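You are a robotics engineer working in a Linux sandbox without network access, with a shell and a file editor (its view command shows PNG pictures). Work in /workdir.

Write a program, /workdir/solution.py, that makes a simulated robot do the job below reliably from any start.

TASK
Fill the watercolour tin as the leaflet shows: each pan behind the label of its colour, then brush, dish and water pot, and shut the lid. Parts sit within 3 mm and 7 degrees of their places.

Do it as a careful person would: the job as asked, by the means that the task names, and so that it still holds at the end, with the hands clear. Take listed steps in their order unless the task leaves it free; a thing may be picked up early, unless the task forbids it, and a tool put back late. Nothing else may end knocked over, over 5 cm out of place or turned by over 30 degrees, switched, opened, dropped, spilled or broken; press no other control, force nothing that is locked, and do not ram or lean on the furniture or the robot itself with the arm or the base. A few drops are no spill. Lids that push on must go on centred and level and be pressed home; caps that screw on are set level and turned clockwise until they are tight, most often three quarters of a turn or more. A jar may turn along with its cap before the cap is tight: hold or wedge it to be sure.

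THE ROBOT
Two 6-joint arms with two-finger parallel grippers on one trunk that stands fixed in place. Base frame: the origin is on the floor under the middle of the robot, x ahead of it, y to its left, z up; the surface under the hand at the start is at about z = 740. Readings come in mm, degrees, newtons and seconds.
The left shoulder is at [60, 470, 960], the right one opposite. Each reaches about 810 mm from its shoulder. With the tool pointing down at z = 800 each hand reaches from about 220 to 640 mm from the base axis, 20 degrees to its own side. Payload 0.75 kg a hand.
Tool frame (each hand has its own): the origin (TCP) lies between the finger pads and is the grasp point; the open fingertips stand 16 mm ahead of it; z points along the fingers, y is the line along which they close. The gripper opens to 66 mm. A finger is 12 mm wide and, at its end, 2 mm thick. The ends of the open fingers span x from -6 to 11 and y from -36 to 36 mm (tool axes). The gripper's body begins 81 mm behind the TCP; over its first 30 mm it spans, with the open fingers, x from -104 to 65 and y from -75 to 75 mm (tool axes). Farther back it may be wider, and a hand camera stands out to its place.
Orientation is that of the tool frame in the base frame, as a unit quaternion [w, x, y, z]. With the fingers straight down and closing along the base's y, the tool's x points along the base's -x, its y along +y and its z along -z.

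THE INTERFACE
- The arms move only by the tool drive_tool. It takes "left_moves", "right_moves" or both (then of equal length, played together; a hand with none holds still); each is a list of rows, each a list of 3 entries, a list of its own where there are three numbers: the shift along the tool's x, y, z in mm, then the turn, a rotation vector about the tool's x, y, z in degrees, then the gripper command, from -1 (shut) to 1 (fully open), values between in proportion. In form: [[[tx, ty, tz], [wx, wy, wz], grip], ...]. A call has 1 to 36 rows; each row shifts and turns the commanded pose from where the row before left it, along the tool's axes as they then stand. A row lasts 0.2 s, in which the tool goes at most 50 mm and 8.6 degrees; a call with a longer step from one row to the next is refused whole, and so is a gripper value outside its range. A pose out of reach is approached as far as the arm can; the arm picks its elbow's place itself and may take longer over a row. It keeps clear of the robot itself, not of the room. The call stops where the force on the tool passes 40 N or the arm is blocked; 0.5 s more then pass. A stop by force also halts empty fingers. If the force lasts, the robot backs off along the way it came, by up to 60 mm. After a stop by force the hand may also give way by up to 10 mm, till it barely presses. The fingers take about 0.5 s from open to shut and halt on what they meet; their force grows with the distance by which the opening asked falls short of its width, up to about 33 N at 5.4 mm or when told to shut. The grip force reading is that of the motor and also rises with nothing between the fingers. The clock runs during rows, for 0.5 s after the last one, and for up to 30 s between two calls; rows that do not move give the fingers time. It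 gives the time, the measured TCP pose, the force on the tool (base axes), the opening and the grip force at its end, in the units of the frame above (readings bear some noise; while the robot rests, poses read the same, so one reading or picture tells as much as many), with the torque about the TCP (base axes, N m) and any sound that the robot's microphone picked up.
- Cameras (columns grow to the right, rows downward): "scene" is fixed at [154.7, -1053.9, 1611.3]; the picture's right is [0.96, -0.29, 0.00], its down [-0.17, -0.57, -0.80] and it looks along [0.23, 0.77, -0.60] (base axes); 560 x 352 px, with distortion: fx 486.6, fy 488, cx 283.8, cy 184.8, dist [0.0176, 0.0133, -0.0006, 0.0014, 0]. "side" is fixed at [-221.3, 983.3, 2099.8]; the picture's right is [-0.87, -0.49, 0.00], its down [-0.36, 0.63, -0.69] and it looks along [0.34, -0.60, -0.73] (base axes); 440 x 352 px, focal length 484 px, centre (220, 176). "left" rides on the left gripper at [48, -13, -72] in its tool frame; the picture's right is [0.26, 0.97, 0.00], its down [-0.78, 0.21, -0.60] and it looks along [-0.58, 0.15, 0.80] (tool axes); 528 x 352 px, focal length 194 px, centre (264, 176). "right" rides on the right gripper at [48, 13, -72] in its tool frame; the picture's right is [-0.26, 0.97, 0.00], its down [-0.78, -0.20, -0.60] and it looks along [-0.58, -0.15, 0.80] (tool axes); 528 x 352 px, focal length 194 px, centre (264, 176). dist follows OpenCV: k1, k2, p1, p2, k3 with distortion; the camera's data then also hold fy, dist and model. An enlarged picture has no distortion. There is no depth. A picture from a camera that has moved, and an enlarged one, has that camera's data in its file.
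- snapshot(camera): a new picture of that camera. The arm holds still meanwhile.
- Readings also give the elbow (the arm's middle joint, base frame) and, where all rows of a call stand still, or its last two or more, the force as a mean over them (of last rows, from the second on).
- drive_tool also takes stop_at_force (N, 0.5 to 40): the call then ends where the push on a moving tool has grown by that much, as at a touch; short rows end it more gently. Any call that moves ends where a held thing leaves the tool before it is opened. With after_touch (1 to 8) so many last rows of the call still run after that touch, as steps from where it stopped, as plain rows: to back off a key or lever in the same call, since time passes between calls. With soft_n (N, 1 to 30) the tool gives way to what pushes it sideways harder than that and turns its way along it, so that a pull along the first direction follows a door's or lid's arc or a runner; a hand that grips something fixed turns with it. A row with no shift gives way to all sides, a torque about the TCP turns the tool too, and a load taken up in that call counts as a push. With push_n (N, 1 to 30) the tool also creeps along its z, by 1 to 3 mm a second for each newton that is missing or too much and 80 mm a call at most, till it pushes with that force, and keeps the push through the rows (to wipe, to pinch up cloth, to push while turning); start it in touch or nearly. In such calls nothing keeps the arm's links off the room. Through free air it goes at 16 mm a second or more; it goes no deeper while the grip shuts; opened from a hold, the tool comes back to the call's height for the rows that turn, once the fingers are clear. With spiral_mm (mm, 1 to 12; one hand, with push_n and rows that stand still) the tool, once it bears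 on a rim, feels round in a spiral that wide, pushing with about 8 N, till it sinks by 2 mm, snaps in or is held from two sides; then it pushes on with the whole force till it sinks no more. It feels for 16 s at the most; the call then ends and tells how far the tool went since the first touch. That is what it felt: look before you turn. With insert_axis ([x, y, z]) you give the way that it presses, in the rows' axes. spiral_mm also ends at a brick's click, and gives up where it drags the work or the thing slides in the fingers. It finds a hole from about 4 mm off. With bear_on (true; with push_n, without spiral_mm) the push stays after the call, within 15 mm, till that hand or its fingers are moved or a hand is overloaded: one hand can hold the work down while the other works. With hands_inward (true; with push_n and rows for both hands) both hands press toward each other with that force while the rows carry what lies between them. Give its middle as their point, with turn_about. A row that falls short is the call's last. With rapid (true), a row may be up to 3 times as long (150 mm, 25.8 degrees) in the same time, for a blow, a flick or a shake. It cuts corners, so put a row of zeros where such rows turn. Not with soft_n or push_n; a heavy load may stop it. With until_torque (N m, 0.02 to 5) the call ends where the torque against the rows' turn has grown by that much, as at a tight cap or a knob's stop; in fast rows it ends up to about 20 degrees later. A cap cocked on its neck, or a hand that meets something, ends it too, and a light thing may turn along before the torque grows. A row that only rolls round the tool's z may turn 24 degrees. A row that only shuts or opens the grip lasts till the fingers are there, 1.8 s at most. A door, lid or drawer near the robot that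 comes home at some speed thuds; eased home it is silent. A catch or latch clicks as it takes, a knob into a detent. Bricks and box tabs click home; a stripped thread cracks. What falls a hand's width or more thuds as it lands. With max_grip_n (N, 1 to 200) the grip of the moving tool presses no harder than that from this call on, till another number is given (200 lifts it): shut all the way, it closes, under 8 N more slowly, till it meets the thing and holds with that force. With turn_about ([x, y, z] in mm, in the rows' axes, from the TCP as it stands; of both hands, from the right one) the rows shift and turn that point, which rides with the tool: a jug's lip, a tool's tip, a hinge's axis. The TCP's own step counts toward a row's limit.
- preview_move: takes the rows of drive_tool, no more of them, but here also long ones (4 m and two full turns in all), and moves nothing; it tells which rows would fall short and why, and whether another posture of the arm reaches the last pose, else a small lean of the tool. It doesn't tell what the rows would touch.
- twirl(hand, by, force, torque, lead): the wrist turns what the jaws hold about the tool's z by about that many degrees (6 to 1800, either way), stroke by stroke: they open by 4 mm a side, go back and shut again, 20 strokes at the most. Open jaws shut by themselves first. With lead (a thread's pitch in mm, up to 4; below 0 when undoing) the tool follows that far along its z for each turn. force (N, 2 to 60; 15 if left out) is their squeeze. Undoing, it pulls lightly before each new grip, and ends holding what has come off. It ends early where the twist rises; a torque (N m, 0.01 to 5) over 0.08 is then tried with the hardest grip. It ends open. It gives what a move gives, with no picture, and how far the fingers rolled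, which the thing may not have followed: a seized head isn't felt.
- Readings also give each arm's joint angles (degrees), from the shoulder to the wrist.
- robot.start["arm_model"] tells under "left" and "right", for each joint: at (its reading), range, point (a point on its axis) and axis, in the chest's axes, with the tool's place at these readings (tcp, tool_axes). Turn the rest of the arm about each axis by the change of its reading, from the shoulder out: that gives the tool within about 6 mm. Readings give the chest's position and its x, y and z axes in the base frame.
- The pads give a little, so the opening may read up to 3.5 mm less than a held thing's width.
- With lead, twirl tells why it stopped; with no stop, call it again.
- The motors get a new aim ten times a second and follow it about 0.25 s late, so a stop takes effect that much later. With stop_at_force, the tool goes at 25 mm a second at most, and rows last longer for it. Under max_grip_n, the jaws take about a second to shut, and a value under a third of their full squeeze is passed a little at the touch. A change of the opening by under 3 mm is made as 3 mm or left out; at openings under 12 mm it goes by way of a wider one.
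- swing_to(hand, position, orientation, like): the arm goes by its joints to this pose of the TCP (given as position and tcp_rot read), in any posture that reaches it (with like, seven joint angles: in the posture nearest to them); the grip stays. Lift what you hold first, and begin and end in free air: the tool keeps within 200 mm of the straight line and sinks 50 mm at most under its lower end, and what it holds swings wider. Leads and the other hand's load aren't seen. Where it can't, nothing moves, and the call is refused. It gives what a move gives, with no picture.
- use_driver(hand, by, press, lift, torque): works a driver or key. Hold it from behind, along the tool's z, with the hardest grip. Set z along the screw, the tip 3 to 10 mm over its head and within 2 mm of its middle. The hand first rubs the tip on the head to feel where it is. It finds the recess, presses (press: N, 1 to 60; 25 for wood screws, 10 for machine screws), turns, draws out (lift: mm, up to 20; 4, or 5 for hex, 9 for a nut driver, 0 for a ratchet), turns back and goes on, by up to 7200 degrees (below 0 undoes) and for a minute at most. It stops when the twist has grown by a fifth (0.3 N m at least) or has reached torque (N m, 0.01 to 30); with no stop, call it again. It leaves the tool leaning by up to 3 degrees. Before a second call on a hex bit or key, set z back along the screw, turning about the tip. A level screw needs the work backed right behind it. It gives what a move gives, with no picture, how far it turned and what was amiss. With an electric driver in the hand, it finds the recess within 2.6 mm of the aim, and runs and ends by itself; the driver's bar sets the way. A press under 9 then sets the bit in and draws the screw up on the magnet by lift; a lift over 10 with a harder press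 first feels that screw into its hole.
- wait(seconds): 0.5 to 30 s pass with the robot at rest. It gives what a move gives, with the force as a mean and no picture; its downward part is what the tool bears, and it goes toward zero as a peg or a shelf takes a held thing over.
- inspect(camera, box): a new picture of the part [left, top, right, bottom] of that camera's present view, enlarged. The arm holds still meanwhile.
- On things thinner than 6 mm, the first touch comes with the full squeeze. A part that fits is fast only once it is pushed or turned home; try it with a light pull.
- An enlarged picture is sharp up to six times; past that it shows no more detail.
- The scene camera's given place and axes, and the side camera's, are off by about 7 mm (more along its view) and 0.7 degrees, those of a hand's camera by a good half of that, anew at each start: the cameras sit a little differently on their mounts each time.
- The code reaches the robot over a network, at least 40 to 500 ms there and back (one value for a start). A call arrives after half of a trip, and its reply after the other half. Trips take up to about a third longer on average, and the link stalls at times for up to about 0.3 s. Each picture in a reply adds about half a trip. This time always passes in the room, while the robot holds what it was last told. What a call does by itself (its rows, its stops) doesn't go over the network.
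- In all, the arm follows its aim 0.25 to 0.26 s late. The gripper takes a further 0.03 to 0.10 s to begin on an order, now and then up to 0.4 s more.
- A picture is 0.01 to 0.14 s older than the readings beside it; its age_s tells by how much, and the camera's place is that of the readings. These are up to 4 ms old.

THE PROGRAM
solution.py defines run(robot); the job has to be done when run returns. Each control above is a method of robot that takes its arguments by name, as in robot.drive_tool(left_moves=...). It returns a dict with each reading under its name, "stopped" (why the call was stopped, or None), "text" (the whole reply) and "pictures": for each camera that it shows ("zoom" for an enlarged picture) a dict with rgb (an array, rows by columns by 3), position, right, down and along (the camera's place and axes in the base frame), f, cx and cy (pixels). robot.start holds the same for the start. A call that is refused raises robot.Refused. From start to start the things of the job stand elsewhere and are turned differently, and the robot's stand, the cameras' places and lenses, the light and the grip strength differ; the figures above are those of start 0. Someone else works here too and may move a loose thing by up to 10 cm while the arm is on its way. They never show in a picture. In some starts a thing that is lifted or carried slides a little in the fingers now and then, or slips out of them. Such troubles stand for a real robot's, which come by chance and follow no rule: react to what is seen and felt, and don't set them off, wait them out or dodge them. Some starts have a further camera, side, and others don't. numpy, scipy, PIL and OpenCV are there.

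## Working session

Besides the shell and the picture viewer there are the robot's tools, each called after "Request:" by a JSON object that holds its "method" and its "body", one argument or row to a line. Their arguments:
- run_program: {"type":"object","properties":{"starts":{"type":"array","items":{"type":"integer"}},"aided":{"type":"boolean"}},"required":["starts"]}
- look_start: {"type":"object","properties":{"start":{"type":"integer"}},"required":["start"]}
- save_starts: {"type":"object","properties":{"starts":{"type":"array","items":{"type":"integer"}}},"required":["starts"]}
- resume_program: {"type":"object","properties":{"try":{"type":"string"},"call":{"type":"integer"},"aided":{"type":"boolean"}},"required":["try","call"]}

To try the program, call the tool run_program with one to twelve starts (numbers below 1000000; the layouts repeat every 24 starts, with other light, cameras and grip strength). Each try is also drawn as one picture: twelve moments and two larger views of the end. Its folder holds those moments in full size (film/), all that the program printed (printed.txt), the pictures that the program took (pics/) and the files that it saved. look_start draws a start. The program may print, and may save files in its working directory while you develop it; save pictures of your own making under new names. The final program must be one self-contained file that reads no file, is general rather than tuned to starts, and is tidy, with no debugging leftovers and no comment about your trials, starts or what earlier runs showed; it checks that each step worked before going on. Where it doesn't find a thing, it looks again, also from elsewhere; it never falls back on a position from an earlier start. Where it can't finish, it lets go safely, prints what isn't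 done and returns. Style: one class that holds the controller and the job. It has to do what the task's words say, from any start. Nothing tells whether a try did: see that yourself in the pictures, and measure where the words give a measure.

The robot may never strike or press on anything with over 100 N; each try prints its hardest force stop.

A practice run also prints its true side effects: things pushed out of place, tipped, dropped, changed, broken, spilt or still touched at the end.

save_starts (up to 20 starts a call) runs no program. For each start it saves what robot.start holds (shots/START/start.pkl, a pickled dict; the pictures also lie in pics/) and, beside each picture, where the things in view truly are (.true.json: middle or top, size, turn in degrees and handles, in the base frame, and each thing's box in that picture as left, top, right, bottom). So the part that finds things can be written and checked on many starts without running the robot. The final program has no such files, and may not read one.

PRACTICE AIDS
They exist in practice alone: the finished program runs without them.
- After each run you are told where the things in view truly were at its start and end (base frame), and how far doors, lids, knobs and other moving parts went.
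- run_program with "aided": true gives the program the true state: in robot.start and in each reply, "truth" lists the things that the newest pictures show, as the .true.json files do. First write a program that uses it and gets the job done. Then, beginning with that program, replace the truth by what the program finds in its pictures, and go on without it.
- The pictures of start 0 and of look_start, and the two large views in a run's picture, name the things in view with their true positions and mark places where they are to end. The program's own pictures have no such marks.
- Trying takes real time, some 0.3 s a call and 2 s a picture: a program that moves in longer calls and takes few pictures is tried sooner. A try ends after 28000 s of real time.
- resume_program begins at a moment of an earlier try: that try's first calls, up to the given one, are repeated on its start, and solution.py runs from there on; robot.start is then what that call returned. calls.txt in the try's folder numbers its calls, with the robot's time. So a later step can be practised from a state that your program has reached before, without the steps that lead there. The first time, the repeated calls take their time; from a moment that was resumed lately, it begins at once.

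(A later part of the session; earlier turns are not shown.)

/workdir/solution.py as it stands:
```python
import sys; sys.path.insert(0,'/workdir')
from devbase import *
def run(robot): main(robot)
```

```bash
cd /workdir && sed -n 700,1050p job.py
```

```text
    def see_face(self, view):
        """The pose of the hinge by the picture on the lid, or None if that does not show."""
        colours = chroma(cv2.GaussianBlur(view.rgb, (0, 0), 1))
        colours[self.hidden(view)] = np.nan
        best = .8, None
        for angle in (0, 25, 45):
            hinge = frame(HINGE, turn([-angle, 0, 0]))
            tin, match = self.search(lambda poses: self.paint_match(view, colours, poses @ hinge, LID_PAINT),
                                     level([*self.tin[:2, 3], INSERT], yaw_of(self.tin)),
                                     np.array([0, 0, 9, 40, 40, 0]), 20000)
            pose = tin @ hinge
            for reaches in ((10, 7, 5), (5, 3, 2)):
                edges = self.in_sight(view, self.hidden(view), pose, face_edges(carry(inv(pose), view.camera[:3, 3])))
                pose, _, share = self.fit(view, self.tone(view, POT), tin @ hinge, pose, edges, reaches,
                                          np.array([10, .3, 5, 15, 15, 15]))
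            best = max(best, (share * (match > .7), pose), key=lambda fit: fit[0])
        return best[1]

    def candidates(self, view, kind, middle, count):
        """The places in a picture where the outline of a kind of part fits best, with their scores."""
        steps = np.arange(-220., 221)
        grid = np.stack([*np.meshgrid(middle[0] + steps, middle[1] + steps), np.full((441, 441), kind.top)], -1)
        image = np.where(self.hidden(view), np.nan, np.log(self.tone(view, kind) + 10))
        slopes = np.nan_to_num(np.gradient(sample(image, self.project(view, np.eye(4), grid))))
        slopes /= np.hypot(norm(slopes, axis=0), .06)
        best, yaws = np.zeros(grid.shape[:2]), np.zeros(grid.shape[:2])
        edges, half = kind.edges(np.array([0, 0, 300.])), int(kind.size[0] * .6)
        for yaw in range(0, kind.period, 3):
            spin = turn([0, 0, yaw])
            columns, rows = (edges[:, :3] @ spin.T + half).round().astype(int).T[:2]
            kernels = np.zeros((2, 2 * half + 1, 2 * half + 1), 'f4')
            np.add.at(kernels, (slice(None), rows, columns), (edges[:, 6:] @ spin.T).T[1::-1] / len(edges))
            score = sum(cv2.filter2D(slope, -1, kernel) for slope, kernel in zip(slopes, kernels))
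            yaws[score > best], best = yaw, np.maximum(best, score)
        for _ in range(count):
            row, column = np.unravel_index(best.argmax(), best.shape)
            yield level(grid[row, column], yaws[row, column]), best[row, column]
            cv2.circle(best, (int(column), int(row)), int(kind.size[0] / 2), 0, -1)

    # Calibration

    def calibrate_eye(self, arm):
        """Finds where the hand's camera sits by the fingertips that it shows."""
        view = self.look(arm, [self.hand(arm)[:3, 3]], 2.2)
        image, y = self.tone(view, POT), arm.opening / 2 - .26
        edges = np.vstack([edge for s in (-1, 1) for edge in (
            line([4.94, s * y, 0], [-4.94, s * y, 0], [0, -.7 * s, .7], 14),
            line([4.94, s * (y + 2), 0], [7.7, s * (y + 8.1), -14], [1, 0, .3], 14),
            line([-4.94, s * y, 0], [-9.84, s * (y + 1.33), -14], [-.5, -.85 * s, 0], 14))])
        pose, _ = self.search(lambda poses: self.contrast(view, image, poses, edges[::2], 1.2), view.hand,
                              np.array([0, 0, 0, 7, 7, 7]), 20000)
        pose, hits, _ = self.fit(view, image, view.hand, pose, edges, (6, 4, 3, 2), np.array([.2, .2, .2, 25, 25, 25]))
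        return hits, inv(pose) @ view.camera

    def calibrate_joints(self, arm, sightings):
        """Finds the errors of the joint readings that make all sightings agree on one level tin."""
        def misses(x):
            tin, out = level([x[6], x[7], INSERT + x[9]], x[8]), [x[:6] / 3.5, [x[9] / .5]]
            for joints, seen in sightings:
                pose = self.forward(arm, joints + x[:6])[0] @ TIPS
                error = inv(tin) @ pose @ seen
                out += [error[:3, 3], turn_of(error) / .3, (pose - self.forward(arm, joints)[0] @ TIPS)[:3, 3] / 12]
            return np.concatenate(out)

        tin = self.hand(arm, sightings[-1][0]) @ sightings[-1][1]
        x = least_squares(misses, np.r_[arm.offset, tin[:2, 3], yaw_of(tin), 0], loss='soft_l1').x
        arm.offset, self.tin = x[:6], level([x[6], x[7], INSERT], x[8])

    def grey_of(self, view, tin):
        """How the camera shows the neutral insert."""
        strip = lattice(range(-120, 121, 20), (20, 30), (0,))
        return np.nanmedian(self.colours_at(view, tin, strip), 0) * view.white / 200

    def calibrate(self, arm):
        eyes = []
        for x, y in ((410, 0), (410, 130), (330, 260), (330, -60)):
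            if max((hits for hits, _ in eyes), default=0) < 70:
                self.look_from_above(arm, np.array([x, y * arm.side, INSERT]), 330, 0)
                eyes.append(self.calibrate_eye(arm))
        hits, arm.eye = max(eyes, key=lambda eye: eye[0])
        if hits < 50:
            raise Trouble('the %s camera does not show the fingertips' % arm.name)
        for _ in range(3):
            view = self.survey_tin(arm)
            sightings = [(arm.joints, inv(view.hand) @ self.tin)]
            greys = [self.grey_of(view, self.tin)]
            self.calibrate_joints(arm, sightings)
            for x, distance, yaw, lean in ((60, 200, 90, 0), (10, 170, 90, 28), (60, 180, 45, 0)):
                view = self.look_from_above(arm, carry(self.tin, [-x * arm.side, -25, 0]), distance, -yaw * arm.side,
                                            least_lean=lean)
                if view:
                    tin = self.see_tin(view, 2, 3, 10, 6)
                    if tin is None or gap(tin, self.tin)[0] > 25:
                        break
                    sightings.append((arm.joints, inv(view.hand) @ tin))
                    greys.append(self.grey_of(view, tin))
                    self.calibrate_joints(arm, sightings)
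            else:
                arm.white = np.nanmedian(greys, 0)
                return
        raise Trouble('the tin does not keep still')

    def prepare(self):
        """Calibrates both arms, makes them agree on where the tin stands and finds the parts beside it."""
        tins = []
        for arm in self.arms[::-1]:
            arm.base = np.eye(4)
            self.calibrate(arm)
            tins.append(self.tin)
        for arm in self.arms[::-1] * 3:
            self.survey_tin(arm)
            seen = level([*self.tin[:2, 3], INSERT], yaw_of(self.tin))
            if gap(seen, tins[-2])[0] < 7:
                arm.base, self.tin = tins[-1] @ inv(seen), tins[-1]
                break
            tins.append(seen)
        self.survey_tin(arm)
        for side, x in product((arm.side, -arm.side), (390, 530)):
            self.scan_at(x, self.tin[1, 3] + 305 * side)
        self.ready = True

    # Finding things

    def survey_tin(self, arm):
        """Finds the tin from high above, wherever it stands, and keeps the picture of the mat around it."""
        for x, y in ((0, 0), (90, 0), (0, 110), (0, -110), (-90, 0), (0, 220), (0, -220)):
            target = np.array([self.tin[0, 3] + x - 85, self.tin[1, 3] + y, INSERT])
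            view = self.look_from_above(arm, target, 320, yaw_of(self.tin) + 90 - 15 * arm.side)
            hinge = self.see_face(view) if view and self.full else None
            if hinge is not None:
                self.lid_angle = -np.degrees(np.arctan2(hinge[2, 1], hinge[2, 2]))
                self.tin = level([*hinge[:2, 3], INSERT], yaw_of(hinge)) @ frame([0, -HINGE[1], 0])
                return view
            tin = self.see_tin(view, 2, 14, 60, 4, self.load(arm)) if view else None
            if tin is not None:
                self.tin, self.surveyed, self.mat = tin, tin, view
                self.lid_angle = self.see_lid(view) if self.full else LID_OPEN
                return view
        raise Trouble('the tin is not to be seen')

    def load(self, arm):
        return [(self.hand(arm) @ arm.hold, corners(*arm.part.kind.size))] if arm.part else []

    def over_tin(self, place, margin=0):
        x, y, _ = carry(inv(self.tin), place)
        return abs(x) < 135 + margin and -83 - margin < y < 200

    @staticmethod
    def missed_at(part, pose):
        return any(gap(pose, miss)[0] < 18 for miss in part.misses)

    def may_lie_at(self, part, pose):
        """Wells and labels look much like parts, so the tin is searched only for a part that was lost over it."""
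        return part.in_tin or not self.over_tin(pose[:3, 3])

    def empty_well(self, pose, colour):
        pose = inv(self.tin) @ pose
        nearest = min(norm(pose[:2, 3] - well) for well in WELLS.values())
        return nearest < 15 and abs(pose[1, 0]) < .15 and np.ptp(colour) < 12

    def scan(self, view, middle):
        """Notes the loose parts that a picture shows."""
        loose = [part for part in self.parts if not part.seated]
        found = []
        for model, kind, count, least in ((PAN, PAN, 14, .42), (PALE_PAN, PAN, 20, .75), (DISH, DISH, 5, .72),
                                          (POT, POT, 4, .62), (BRUSH, BRUSH, 2, .62)):
            owners = [part for part in loose if part.kind is kind]
            for pose, score in self.candidates(view, model, middle, count) if owners else ():
                colour = self.colour_of(view, kind, pose) if score > least else None
                if colour is not None and not self.empty_well(pose, colour) and any(
                        colour_misfit(colour, part) < 21 and self.may_lie_at(part, pose) for part in owners):
                    found.append(SimpleNamespace(kind=kind, pose=pose, colour=colour, trust=1.2, doubt=20 - 20 * score))
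        things, taken = [], [self.tin @ part.slot for part in self.parts if part.seated]
        for thing in sorted(found, key=lambda thing: thing.doubt):
            others = [other.pose for other in things] + taken * (thing.kind is not BRUSH)
            if all(norm((thing.pose - other)[:2, 3]) > 23 for other in others):
                things.append(thing)
        self.name_things(things)

    def name_things(self, things):
        """Gives each loose part the thing, newly seen or known, that has its colour."""
        loose, things = [part for part in self.parts if not part.seated], list(things)
        for part in loose:
            if part.pose is not None:
                same = [thing for thing in things if thing.kind is part.kind and gap(thing.pose, part.pose)[0] < 22]
                for thing in same:
                    thing.colour = min(thing.colour, part.colour, key=np.min)
                if not same:
                    things.append(SimpleNamespace(kind=part.kind, pose=part.pose, colour=part.colour, trust=1, doubt=6))
        costs = np.full((len(loose), len(things) + len(loose)), 50.)
        for (i, part), (k, thing) in product(enumerate(loose), enumerate(things)):
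            possible = thing.kind is part.kind and self.may_lie_at(part, thing.pose)
            costs[i, k] = (thing.trust * colour_misfit(thing.colour, part) + thing.doubt
                           + 12 * self.missed_at(part, thing.pose) + 99 * (not possible))
        for part, k in zip(loose, linear_sum_assignment(costs)[1]):
            part.pose, part.colour = (things[k].pose, things[k].colour) if k < len(things) else (None, None)

    def scan_at(self, x, y, unrest=0.):
        """Scans a place; with unrest, from a viewpoint that is varied at random."""
        dx, dy, distance, yaw = unrest * self.random.uniform([-30, -30, -80, -15], [30, 30, 0, 45])
        target = np.array([x + dx, y + dy, BOARD])
        arm = self.nearest_arm(target)
        view = self.look_from_above(arm, target, 270 + distance, (yaw - 105) * arm.side, 1.5)
        if view:
            self.scan(view, target)

    def find(self, part):
        """Looks for a part, first around where it last was and then all over the table."""
        places = [(x, self.tin[1, 3] + y) for y in (305, -305, 200, -200, 420, -420, 90, -90) for x in (340, 540)]
        if part.last is not None:
            around = [(0, 0), (-70, 70), (70, -70), (70, 70), (-70, -70)]
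            places = [part.last[:2] + shift for shift in around] + sorted(places, key=lambda p: norm(p - part.last[:2]))
        for x, y in places:
            self.scan_at(x, y, min(part.tries / 3, 1))
            if part.pose is not None and not self.missed_at(part, part.pose):
                return
        part.misses.clear()
        if part.pose is None:
            raise Trouble('it is not to be seen')

    def lose(self, part, place, scatter=0):
        part.in_tin |= self.over_tin(place[:3, 3], scatter)
        part.pose, part.last, part.rest, part.seated, part.astray = None, place[:3, 3], None, False, True

    # Planning

    @staticmethod
    def width(kind, hold):
        return kind.size[1] if kind is POT or kind is BRUSH else float(np.abs(hold[1, :2]) @ kind.size[:2])

    def strain(self, arm, hand):
        """How awkward a pose is: a hand works best upright, with its camera on the side of its shoulder."""
        wrist = self.wrist(arm, hand)
        if norm(wrist) > REACH + 2 * RESERVE:
            return np.inf
        tilt = tilt_of(hand)
        return tilt + 2 * max(tilt - 25, 0) + 4 * (1 + hand[:2, 0] @ wrist[:2] / norm(wrist[:2]))

    def crowding(self, arm, part, hand, opening):
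        """How much a pose lacks reach, of which plans keep a reserve, and room for the fingers and the hand."""
        reserves = RESERVE * (np.arange(2) + (arm.part is part))
        stretch = next((cost for cost, reserve in zip((0, 70), reserves)
                        if self.reaches(arm, hand, REACH + reserve, 10 - .6 * reserve)), None)
        if stretch is None:
            return np.inf
        points = self.hull(hand, opening)
        boxes = [(self.tin @ pose, size) for pose, size in TIN_WALLS]
        boxes += [(self.tin @ other.slot if other.seated else other.pose, other.kind.size) for other in self.parts
                  if other is not part and (other.seated or other.pose is not None)]
        room = min(distance_to_box(points, *box) for box in boxes)
        by_lid = distance_to_box(points, self.lid(LID_OPEN), LID_SIZE)
        return stretch + 8 * max(3 - room, 0) + 3 * max(14 - by_lid, 0)

    def free_spots(self, part):
        """Places on the bare mat in front of the tin where one hand can leave a part for the other, with costs."""
        length, width, height = part.kind.size
        ground = lattice(np.arange(-length / 2 - 6, length / 2 + 7, 4), np.linspace(-1, 1, 12) * (12 + width / 2),
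                         (-height,))
        others = [other for other in self.parts if other is not part and other.pose is not None and not other.seated]
        finisher, spots = min(self.arms, key=lambda arm: norm(
            carry(self.tin, part.slot[:3, 3] - [90 * arm.side, 0, 0]) - arm.points[1])), []
        for x, y, yaw in product(range(-150, 151, 30), (-118, -134), (0, 30, -30, 60, -60)):
            spot = level([*carry(self.tin, [x, y, 0])[:2], TABLE + height], yaw_of(self.tin) + yaw)
            red, green, blue = self.colours_at(self.mat, spot, ground).T + 15
            taken = any(distance_to_box(carry(spot, ground), other.pose, other.kind.size) < 8 for other in others)
            if np.mean(green > 1.08 * np.sqrt(red * blue)) > .97 and not taken:
                stretch = norm(spot[:2, 3] - finisher.points[1, :2])
                remote = .35 * max(stretch - 570, 0) + .15 * max(abs(x) - 120, 0) - .1 * (y + 118)
                spots.append((35 + 40 * part.relays + remote + (yaw / 25) ** 2, spot))
        return spots

    def destination(self, arm, part, hold, spots, limit=np.inf, aside=False):
        """The best place to bring a part held like this: its cost, its pose and whether it is the part's slot."""
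        options = []
        for cost, place, home in [(1000 * aside, self.tin @ part.slot, True)] + [(*spot, False) for spot in spots]:
            for alike in part.kind.alike if cost < limit else ():
                hand = place @ alike @ inv(hold)
                outside = max(abs(carry(inv(self.tin), carry(hand, arm.eye[:3, 3]))[0]) - 110, 0) if home else 0
                options.append((cost + self.strain(arm, hand) + .08 * outside, hand, place @ alike, home))
        best = limit, None, False
        for cost, hand, place, home in sorted(options, key=lambda option: option[0]):
            if cost < best[0]:
                cost += self.crowding(arm, part, raised(hand, 2), self.width(part.kind, hold) + 8)
                best = min(best, (cost, place, home), key=lambda option: option[0])
        return best

    def plan(self, part, spots):
        """The best way to take a part: its cost, the arm, the hand's pose on the part and the fingers' opening."""
        kind, options = part.kind, []
        floor = INSERT + .5 if part.pose[2, 3] - kind.size[2] > TABLE + 4 else TABLE
        slacks = (7,) if self.over_tin(part.pose[:3, 3]) else (12, 7)
        for arm, side, lean, slack in product(self.arms, kind.sides, (0, 8, 15, 20, 25, 30, 35, 40), slacks):
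            grasp = side @ raised(frame(kind.grip, pointing_down(0, lean)), 5 * np.sin(np.radians(lean)))
            width, hand = self.width(kind, inv(grasp)), part.pose @ grasp
            blocked = sum(gap(hand, other)[0] < 20 and abs(hand[:3, 1] @ other[:3, 1]) > .9 for other in part.blocked)
            cost = (.3 * self.strain(arm, hand) + .6 * (width - kind.size[1]) + 2 * (slacks[0] - slack)
                    + 1.1 * abs(side[0, 3] - kind.sides[0][0, 3]) + 25 * blocked
                    + self.random.uniform(0, 8) * np.clip(part.tries - 3, 0, 4))
            options.append((cost, arm, grasp, width + slack))
        best = 240, None, None, None
        for cost, arm, grasp, opening in sorted(options, key=lambda option: option[0]):
            if cost < best[0]:
                sunk = max(floor - self.hull(part.pose @ grasp, opening)[:, 2].min(), 0) * (kind is BRUSH)
                grasp = raised(grasp, sunk)
                cost += self.crowding(arm, part, part.pose @ grasp, opening) + 8 * sunk
                more, place, _ = self.destination(arm, part, inv(grasp), spots, best[0] - cost)
                if place is not None:
                    best = cost + more, arm, grasp, opening
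        return best

    def mat_spots(self, arm, part):
        if gap(self.surveyed, self.tin)[0] > 25:
            self.survey_tin(arm)
        return self.free_spots(part)

    # Picking and placing

    def take(self, part):
        """Finds a part, makes sure of it from close by and grips it."""
        if part.pose is None:
            self.find(part)
        for _ in range(3):
            cost, arm, grasp, opening = self.plan(part, [])
            if cost > 35:
                cost, arm, grasp, opening = self.plan(part, self.mat_spots(self.arm, part))
            if arm is None:
                self.lose(part, part.pose)
                raise Trouble('no hand can take it')
            self.engage(arm)
            arm.grip, before = opening / 33 - 1, part.pose
            self.travel(arm, self.within_reach(arm, raised(part.pose @ grasp, 45)))
            self.confirm(arm, part, 6, 7, 4)
            if tilt_of(inv(before) @ part.pose) < 7:
                break
        for _ in range(3):
            self.ease(arm, part.pose @ raised(grasp, 15))
            before = part.pose
            self.confirm(arm, part, 1, 1.5, 1)
            if gap(before, part.pose)[0] < 4:
                break
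        self.ease(arm, part.pose @ grasp, .15)
        if self.lower(arm, part.pose @ grasp, np.inf, 0) > 3.5:
            part.blocked.append(part.pose @ grasp)
            self.lose(part, part.pose)
            raise Trouble('the fingers did not get down beside it')
        error = inv(self.hand(arm)) @ part.pose @ grasp
        arm.hold = frame(error[:3, 3] * [1, 0, 1], turn(turn_of(error) * [0, 1, 0])) @ inv(grasp)
        arm.part, part.last = part, part.pose[:3, 3]
        self.set_opening(arm, 0)
        self.check_grip(arm)
        return arm
```

```bash
cd /workdir && sed -n 1050,1375p job.py
```

```text
        return arm

    def fetch(self, part):
        arm = self.take(part)
        self.move(arm, self.within_reach(arm, raised(self.hand(arm), 30)), step=12)
        self.see_hold(arm)

    def slide(self, part):
        """Shifts the brush along its groove."""
        shift = (part.slot - part.rest)[0, 3] - .5
        arm = self.take(part)
        goal = raised(frame(shift * self.tin[:3, 0]) @ self.hand(arm), 1.5)
        for _ in range(3):
            if norm(self.ease(arm, goal)[:2]) < 1:
                break
        self.let_go(arm)
        self.verify(part)

    def see_loose(self, view, part, yaw, shift, height):
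        """The pose of a loose part, or None. One that has gone astray may lie aslant."""
        kind, flat = part.kind, level(part.pose[:3, 3], yaw_of(part.pose))
        tilt = .3 + min(tilt_of(part.pose), 14 if part.astray else 2)
        trials = [(0, part.pose, [tilt, tilt, yaw, shift, shift, height]),
                  (.03, raised(flat, TABLE + kind.size[2] - flat[2, 3]), [.3, .3, 8, 9, 9, 2]),
                  (.12, part.pose, [6, 6, 8, 9, 9, 5])]
        if part.astray and kind is not BRUSH:
            trials += [(.12, flat @ slant, [14, 14, 10, 7, 7, 6]) for slant in SLANTS]
        pose = self.see_part(view, kind, .56, .96 if kind is BRUSH else .85 if part.astray else .6, *trials)
        return None if pose is None or self.over_tin(pose[:3, 3]) and pose[2, 3] < INSERT + kind.seat - 4 else pose

    def confirm(self, arm, part, *spread):
        """Measures a loose part from close by and checks its colour, and which way round it lies."""
        kind, view = part.kind, self.look_at(arm, part.kind, part.pose)
        pose = self.see_loose(view, part, *spread)
        if pose is None:
            part.misses.append(part.pose)
            self.lose(part, part.pose if part.last is None else frame(part.last))
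            raise Trouble('it is not where it was')
        part.pose, colour = pose, self.colour_of(view, kind, pose)
        if kind is BRUSH and self.bristles(view, pose @ REVERSED) > max(self.bristles(view, pose), 0) + .12:
            part.pose = pose @ REVERSED
            raise Trouble('it lies the other way round')
        if colour is not None and kind is PAN:
            self.name_things([SimpleNamespace(kind=PAN, pose=pose, colour=colour, trust=1.6, doubt=0)])
            if part.pose is not pose:
                raise Trouble('the pan that was taken for it has another colour')

    def check_grip(self, arm):
        if abs(arm.opening + 1 - self.width(arm.part.kind, arm.hold)) > 4:
            raise Trouble('it is not properly in the fingers')

    def see_hold(self, arm):
        """Follows the held part if it has clearly slid or turned between the fingers."""
        self.check_grip(arm)
        kind, hand = arm.part.kind, self.hand(arm)
        guess, loose = hand @ arm.hold, [.5, 8, .5, 4, .3, 4]
        pose = self.see_part(self.look_at(arm, kind, guess), kind, .5, .8, (0, guess, [.1, .3, .1, .2, .1, .2], hand),
                             (.1, guess, [.1, .3, .1, 4, .1, .2], hand), (.15, guess, loose, hand),
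                             (.15, guess, loose, hand, slice(-64, None)))
        if pose is not None:
            arm.hold = inv(hand) @ pose

    def see_both(self, arm, shift):
        """Measures the held part and the tin. Returns how far the tin is from where it was thought."""
        self.see_hold(arm)
        tin = self.see_tin(self.look(arm), .6, shift / 3, shift, 1.2, self.load(arm))
        if tin is None:
            self.survey_tin(arm)
            return np.inf
        moved, self.tin = norm(carry(tin, arm.part.slot[:3, 3]) - carry(self.tin, arm.part.slot[:3, 3])), tin
        return moved

    def deliver(self, arm, aside=False):
        """Brings the held part home, or aside to where it can be taken anew if this hand cannot."""
        part = arm.part
        for _ in range(5):
            cost, place, home = self.destination(arm, part, arm.hold, [], aside=aside)
            if cost > 35:
                cost, place, home = self.destination(arm, part, arm.hold, self.mat_spots(arm, part), aside=aside)
            if place is None:
                return self.put_back(arm)
            alike = inv(part.slot) @ inv(self.tin) @ place
            over = inv(self.tin) @ place
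            over[1:3, 3] = -35 if home else -70, part.kind.size[2] + 32
            self.travel(arm, self.within_reach(arm, self.tin @ over @ inv(arm.hold)))
            if self.see_both(arm, 9) > 20:
                continue
            if not home:
                return self.set_down(arm, place)
            if self.insert(arm, alike):
                self.let_go(arm)
                return self.verify(part, arm)
        raise Trouble('it could not be brought to its place')

    def insert(self, arm, alike):
        """Presses the held part into its slot, or holds the brush just over it, as its groove would catch a fingertip.
        Returns False if the tin has gone."""
        part = arm.part
        depth = part.kind.size[2] - part.kind.seat

        def goal(height, shift=(0, 0)):
            return self.tin @ frame([*shift, height]) @ part.slot @ alike @ inv(arm.hold)

        self.move(arm, self.within_reach(arm, goal(depth + 22)))
        for shift in ((0, 0), (0, 0), (1.3, 0), (-1.3, 0), (0, 1.2), (0, -1.2)):
            for _ in range(3):
                self.ease(arm, goal(depth + 11, shift))
                moved = self.see_both(arm, 3)
                if moved > 20:
                    return False
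                if moved < 3:
                    break
            stop = max(-self.hull(inv(self.tin) @ goal(0), arm.opening + 8)[:, 2].min(), 0)
            last = stop + 1.2 if part.kind is BRUSH else -3.5
            if self.lower(arm, goal(0, shift), depth + 1, last) < max(min(stop + 2, 5), last + 3):
                return True
            self.move(arm, self.within_reach(arm, goal(depth + 20)), step=8)
        raise Trouble('it does not go into its slot')

    def let_go(self, arm):
        part, hand = arm.part, self.hand(arm)
        arm.part, part.pose, part.last = None, hand @ arm.hold, (hand @ arm.hold)[:3, 3]
        for slack, height in ((8, 15), (2, 25)):
            self.set_opening(arm, self.width(part.kind, arm.hold) + slack)
            self.move(arm, self.within_reach(arm, raised(hand, height)), step=5)
            if (self.hand(arm) - hand)[2, 3] > 4:
                arm.grip = 1.
                return self.move(arm, self.within_reach(arm, raised(hand, 38)), step=12)
        raise Trouble('a finger is caught')

    def set_down(self, arm, place):
        part = arm.part
        self.move(arm, self.within_reach(arm, raised(place @ inv(arm.hold), 35)), raised(place @ inv(arm.hold), 15))
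        self.ease(arm, raised(place @ inv(arm.hold), -2.5), 0)
        self.let_go(arm)
        part.pose, part.relays = level([*part.pose[:2, 3], place[2, 3]], yaw_of(part.pose)), part.relays + 1
        self.confirm(arm, part, 2, 3, 2)

    def put_back(self, arm):
        self.travel(arm, self.within_reach(arm, raised(arm.part.pose @ inv(arm.hold), 45)))
        self.set_down(arm, arm.part.pose)

    def see_slot(self, part, arm):
        """Yields pictures of a slot in which the tin was measured; the first from where an arm stands, if one is
        given. How high a part rests shows only at a slant, and how far along the brush lies only from its side."""
        brush, outline = part.kind is BRUSH, corners(*part.kind.size[:2], part.kind.seat + 2)
        for yaw in (90, 60, 120):
            place = carry(self.tin, part.slot[:3, 3] + brush * np.array([5, -30, 0]))
            if arm and not brush:
                view = self.look_at(arm, part.kind, self.tin @ part.slot, 1.5)
            else:
                arm = self.nearest_arm(place)
                yaw, lean = (yaw_of(self.tin) + yaw, 0) if brush else (-yaw * arm.side, 21)
                view = self.look_from_above(arm, place, 165, yaw, 1.5, lean)
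            tin = self.see_tin(view, .6, 1.5, 4, 1.2, [(self.tin @ part.slot, outline)]) if view else None
            if tin is None:
                self.survey_tin(arm)
            else:
                self.tin = tin
                yield view
            arm = None

    def verify(self, part, arm=None):
        """Looks whether a part is home, and once more from elsewhere if that is in doubt."""
        length, margins, part.seated, part.rest = 2.3 if part.seated else 1.8, [], False, None
        for view in self.see_slot(part, arm):
            if part.kind is BRUSH:
                part.pose = self.see_part(view, BRUSH, .58, 1, (0, self.tin @ part.slot, [4, 4, 2, 6, 2, 2.5]))
                if part.pose is not None and self.bristles(view, part.pose) > .1:
                    part.rest = inv(self.tin) @ part.pose
                    part.seated = self.in_groove(part, length)
                    return
                continue
            pose, margin = self.see_seat(view, part)
            if pose is not None:
                if not margins or abs(margin) > abs(margins[0]):
                    part.rest = inv(self.tin) @ pose
                margins.append(margin)
                part.pose, part.seated = self.tin @ part.rest, sum(margins) > (-.025 if margins[1:] else .01)
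                if part.seated or margins[1:]:
                    return
        self.lose(part, self.tin @ part.slot)

    @staticmethod
    def in_groove(brush, length):
        """Whether the brush rests level in its groove, no farther off along it than a given length."""
        error = inv(brush.slot) @ brush.rest
        return norm(error[:2, 3] / [length, 2.3]) < 1 and error[2, 3] < 2.2 and tilt_of(error) < 4.5

    # The lid

    def fork(self, arm, style, angle, behind=0, away=0):
        """A hand that comes in from its own side and has the lid's edge between its open fingers."""
        radius, lean, yaw = style
        place = carry(frame(HINGE, turn([-angle, 0, 0])), [(max(yaw - 8, 0) * .4 - 112) * arm.side, -radius, 0])
        rotation = pointing_down(90 - (90 - yaw) * arm.side, lean)
        return self.tin @ frame(place + [0, behind, 0], rotation) @ frame([0, 0, -away])

    def raise_lid(self):
        """Swings the lid over its hinge, to where it can be pushed down from above."""
        start = self.lid_angle if self.lid_angle > LID_RAISED else LID_OPEN
        for style, arm in product(FORKS, self.arms):
            if all(self.reaches(arm, self.fork(arm, style, *pose), REACH + 10, 4)
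                   for pose in ((start, 23, 70), (start, 23), (95,), (58,), (58, 8, 60))):
                break
        else:
            raise Trouble('no hand reaches it')
        if arm is not self.arm:
            self.survey_tin(arm)
        self.travel(arm, self.fork(arm, style, start, 23, 70))
        self.move(arm, self.fork(arm, style, start, 23), step=10)
        self.move(arm, *[self.fork(arm, style, angle) for angle in [*np.arange(start - 2, 60, -5), 58]])
        self.move(arm, self.fork(arm, style, 58, 8), self.fork(arm, style, 58, 8, 60), step=8)
        self.lid_angle = LID_RAISED
        self.rise(arm, OVER_LID)

    def on_lid(self, arm, angle, above, lean):
        """A hand with its shut fingertips over the lid's outer face: near the catch when that is shut, and the
        farther to its own side the more it stands open."""
        place = carry(inv(self.tin) @ self.lid(angle), [-(10 + 1.2 * angle) * arm.side, -52, above])
        return self.tin @ frame(place, pointing_down(90 - 70 * arm.side, lean))

    def press_lid(self):
        """Pushes the lid down and presses it home, and feels whether it has come all the way."""
        start = max(self.lid_angle, 4)
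        for lean, arm in product(range(10, 61, 5), sorted(self.arms, key=lambda arm: arm is not self.arm)):
            if all(self.reaches(arm, self.on_lid(arm, *pose, lean)) for pose in ((start, 30), (start / 2, 0), (0, 0))):
                break
        else:
            raise Trouble('no hand reaches it')
        self.engage(arm)
        arm.grip, behind = -1., self.on_lid(arm, start, 30, lean)
        self.travel(arm, self.within_reach(arm, raised(behind, 50)))
        self.move(arm, behind, step=10)
        self.move(arm, *[self.on_lid(arm, angle, 0, lean) for angle in np.arange(start + 4, 4, -4)], step=10)
        for depth in range(-6, 16, 3):
            height = self.ease(arm, self.on_lid(arm, 0, -depth, lean), 0, brief=True)[2] - depth
            if height + depth > 11:
                break
        self.lid_angle, self.pressed = 0, -6 < height < 1.5
        self.rise(arm, TRAVEL + 30)

    def close_lid(self):
        expected = self.lid_angle
        self.survey_tin(self.arm)
        if self.lid_angle > LID_RAISED or self.lid_angle == LID_RAISED and expected == 0:
            self.raise_lid()
        elif self.lid_angle > 3 or not self.pressed:
            self.press_lid()
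        else:
            self.shut = True

    # Recovering

    def rise(self, arm, height):
        hand = self.hand(arm)
        self.move(arm, self.within_reach(arm, raised(hand, max(height - hand[2, 3], 5))), step=10)

    def back_off(self):
        """Gets the working arm free after a mishap and notes a part that it has lost."""
        arm = self.arm
        self.anchor(arm)
        part = arm.part
        if part and abs(arm.opening + 1 - self.width(part.kind, arm.hold)) > 4:
            self.set_opening(arm, min(self.width(part.kind, arm.hold), 40) + 14 if arm.opening < 40 else 66)
            self.lose(part, self.hand(arm), 50)
            arm.part = None
        self.rise(arm, OVER_LID if self.full else TRAVEL + 5)

    def persist(self, name, step, done, attempts):
        """Repeats a step until it has worked."""
        for _ in range(attempts):
            try:
                if not done():
                    step()
            except (Trouble, self.robot.Refused) as trouble:
                print('%s: %s' % (name, trouble))
                try:
                    self.back_off()
                except (Trouble, self.robot.Refused):
                    self.anchor(self.arm)
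        return done()

    # The job

    def install(self, part):
        part.tries += 1
        if self.arm.part:
            self.deliver(self.arm, aside=True)
        if part.last is not None and self.over_tin(part.last, 20):
            self.verify(part)
        if part.seated:
            return
        if part.kind is BRUSH and part.rest is not None and self.in_groove(part, 25):
            self.slide(part)
        else:
            self.fetch(part)
            self.deliver(self.arm)

    def review(self):
        """Makes sure that every part is still home."""
        for part in sorted(self.parts, key=lambda part: part.slot[0, 3] * self.arm.side):
            self.verify(part, self.arm)
        self.full = all(part.seated for part in self.parts)

    def fill(self):
        for part in self.parts:
            if not self.persist(part.name, lambda: self.install(part), lambda: part.seated, 14 - part.tries):
                return
        self.review()

    def run(self):
        for arm in self.arms:
            self.anchor(arm)
        if self.persist('finding the tin', self.prepare, lambda: self.ready, 3):
            if self.persist('filling', self.fill, lambda: self.full, 4):
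                self.persist('lid', self.close_lid, lambda: self.shut, 10)
        self.persist('letting go', lambda: self.put_back(self.arm), lambda: not self.arm.part, 3)
        for arm in self.arms:
            self.persist('parking', lambda: self.park(arm), lambda: arm.parked, 2)
        missing = ', '.join(part.name for part in self.parts if not part.seated)
        print('Done.' if self.shut else 'Not done: the lid is not shut. Not in place: %s.' % (missing or 'nothing'))


def run(robot):
    Job(robot).run()
```

```bash
cd /workdir && cp job.py solution.py && awk 'length>120' solution.py | wc -l && grep -n "open(\|import\|truth" solution.py
```

```text
0
7:from itertools import product
8:from types import SimpleNamespace
10:import cv2
11:import numpy as np
12:from numpy.linalg import inv, norm
13:from scipy.optimize import least_squares, linear_sum_assignment
14:from scipy.spatial.transform import Rotation
```

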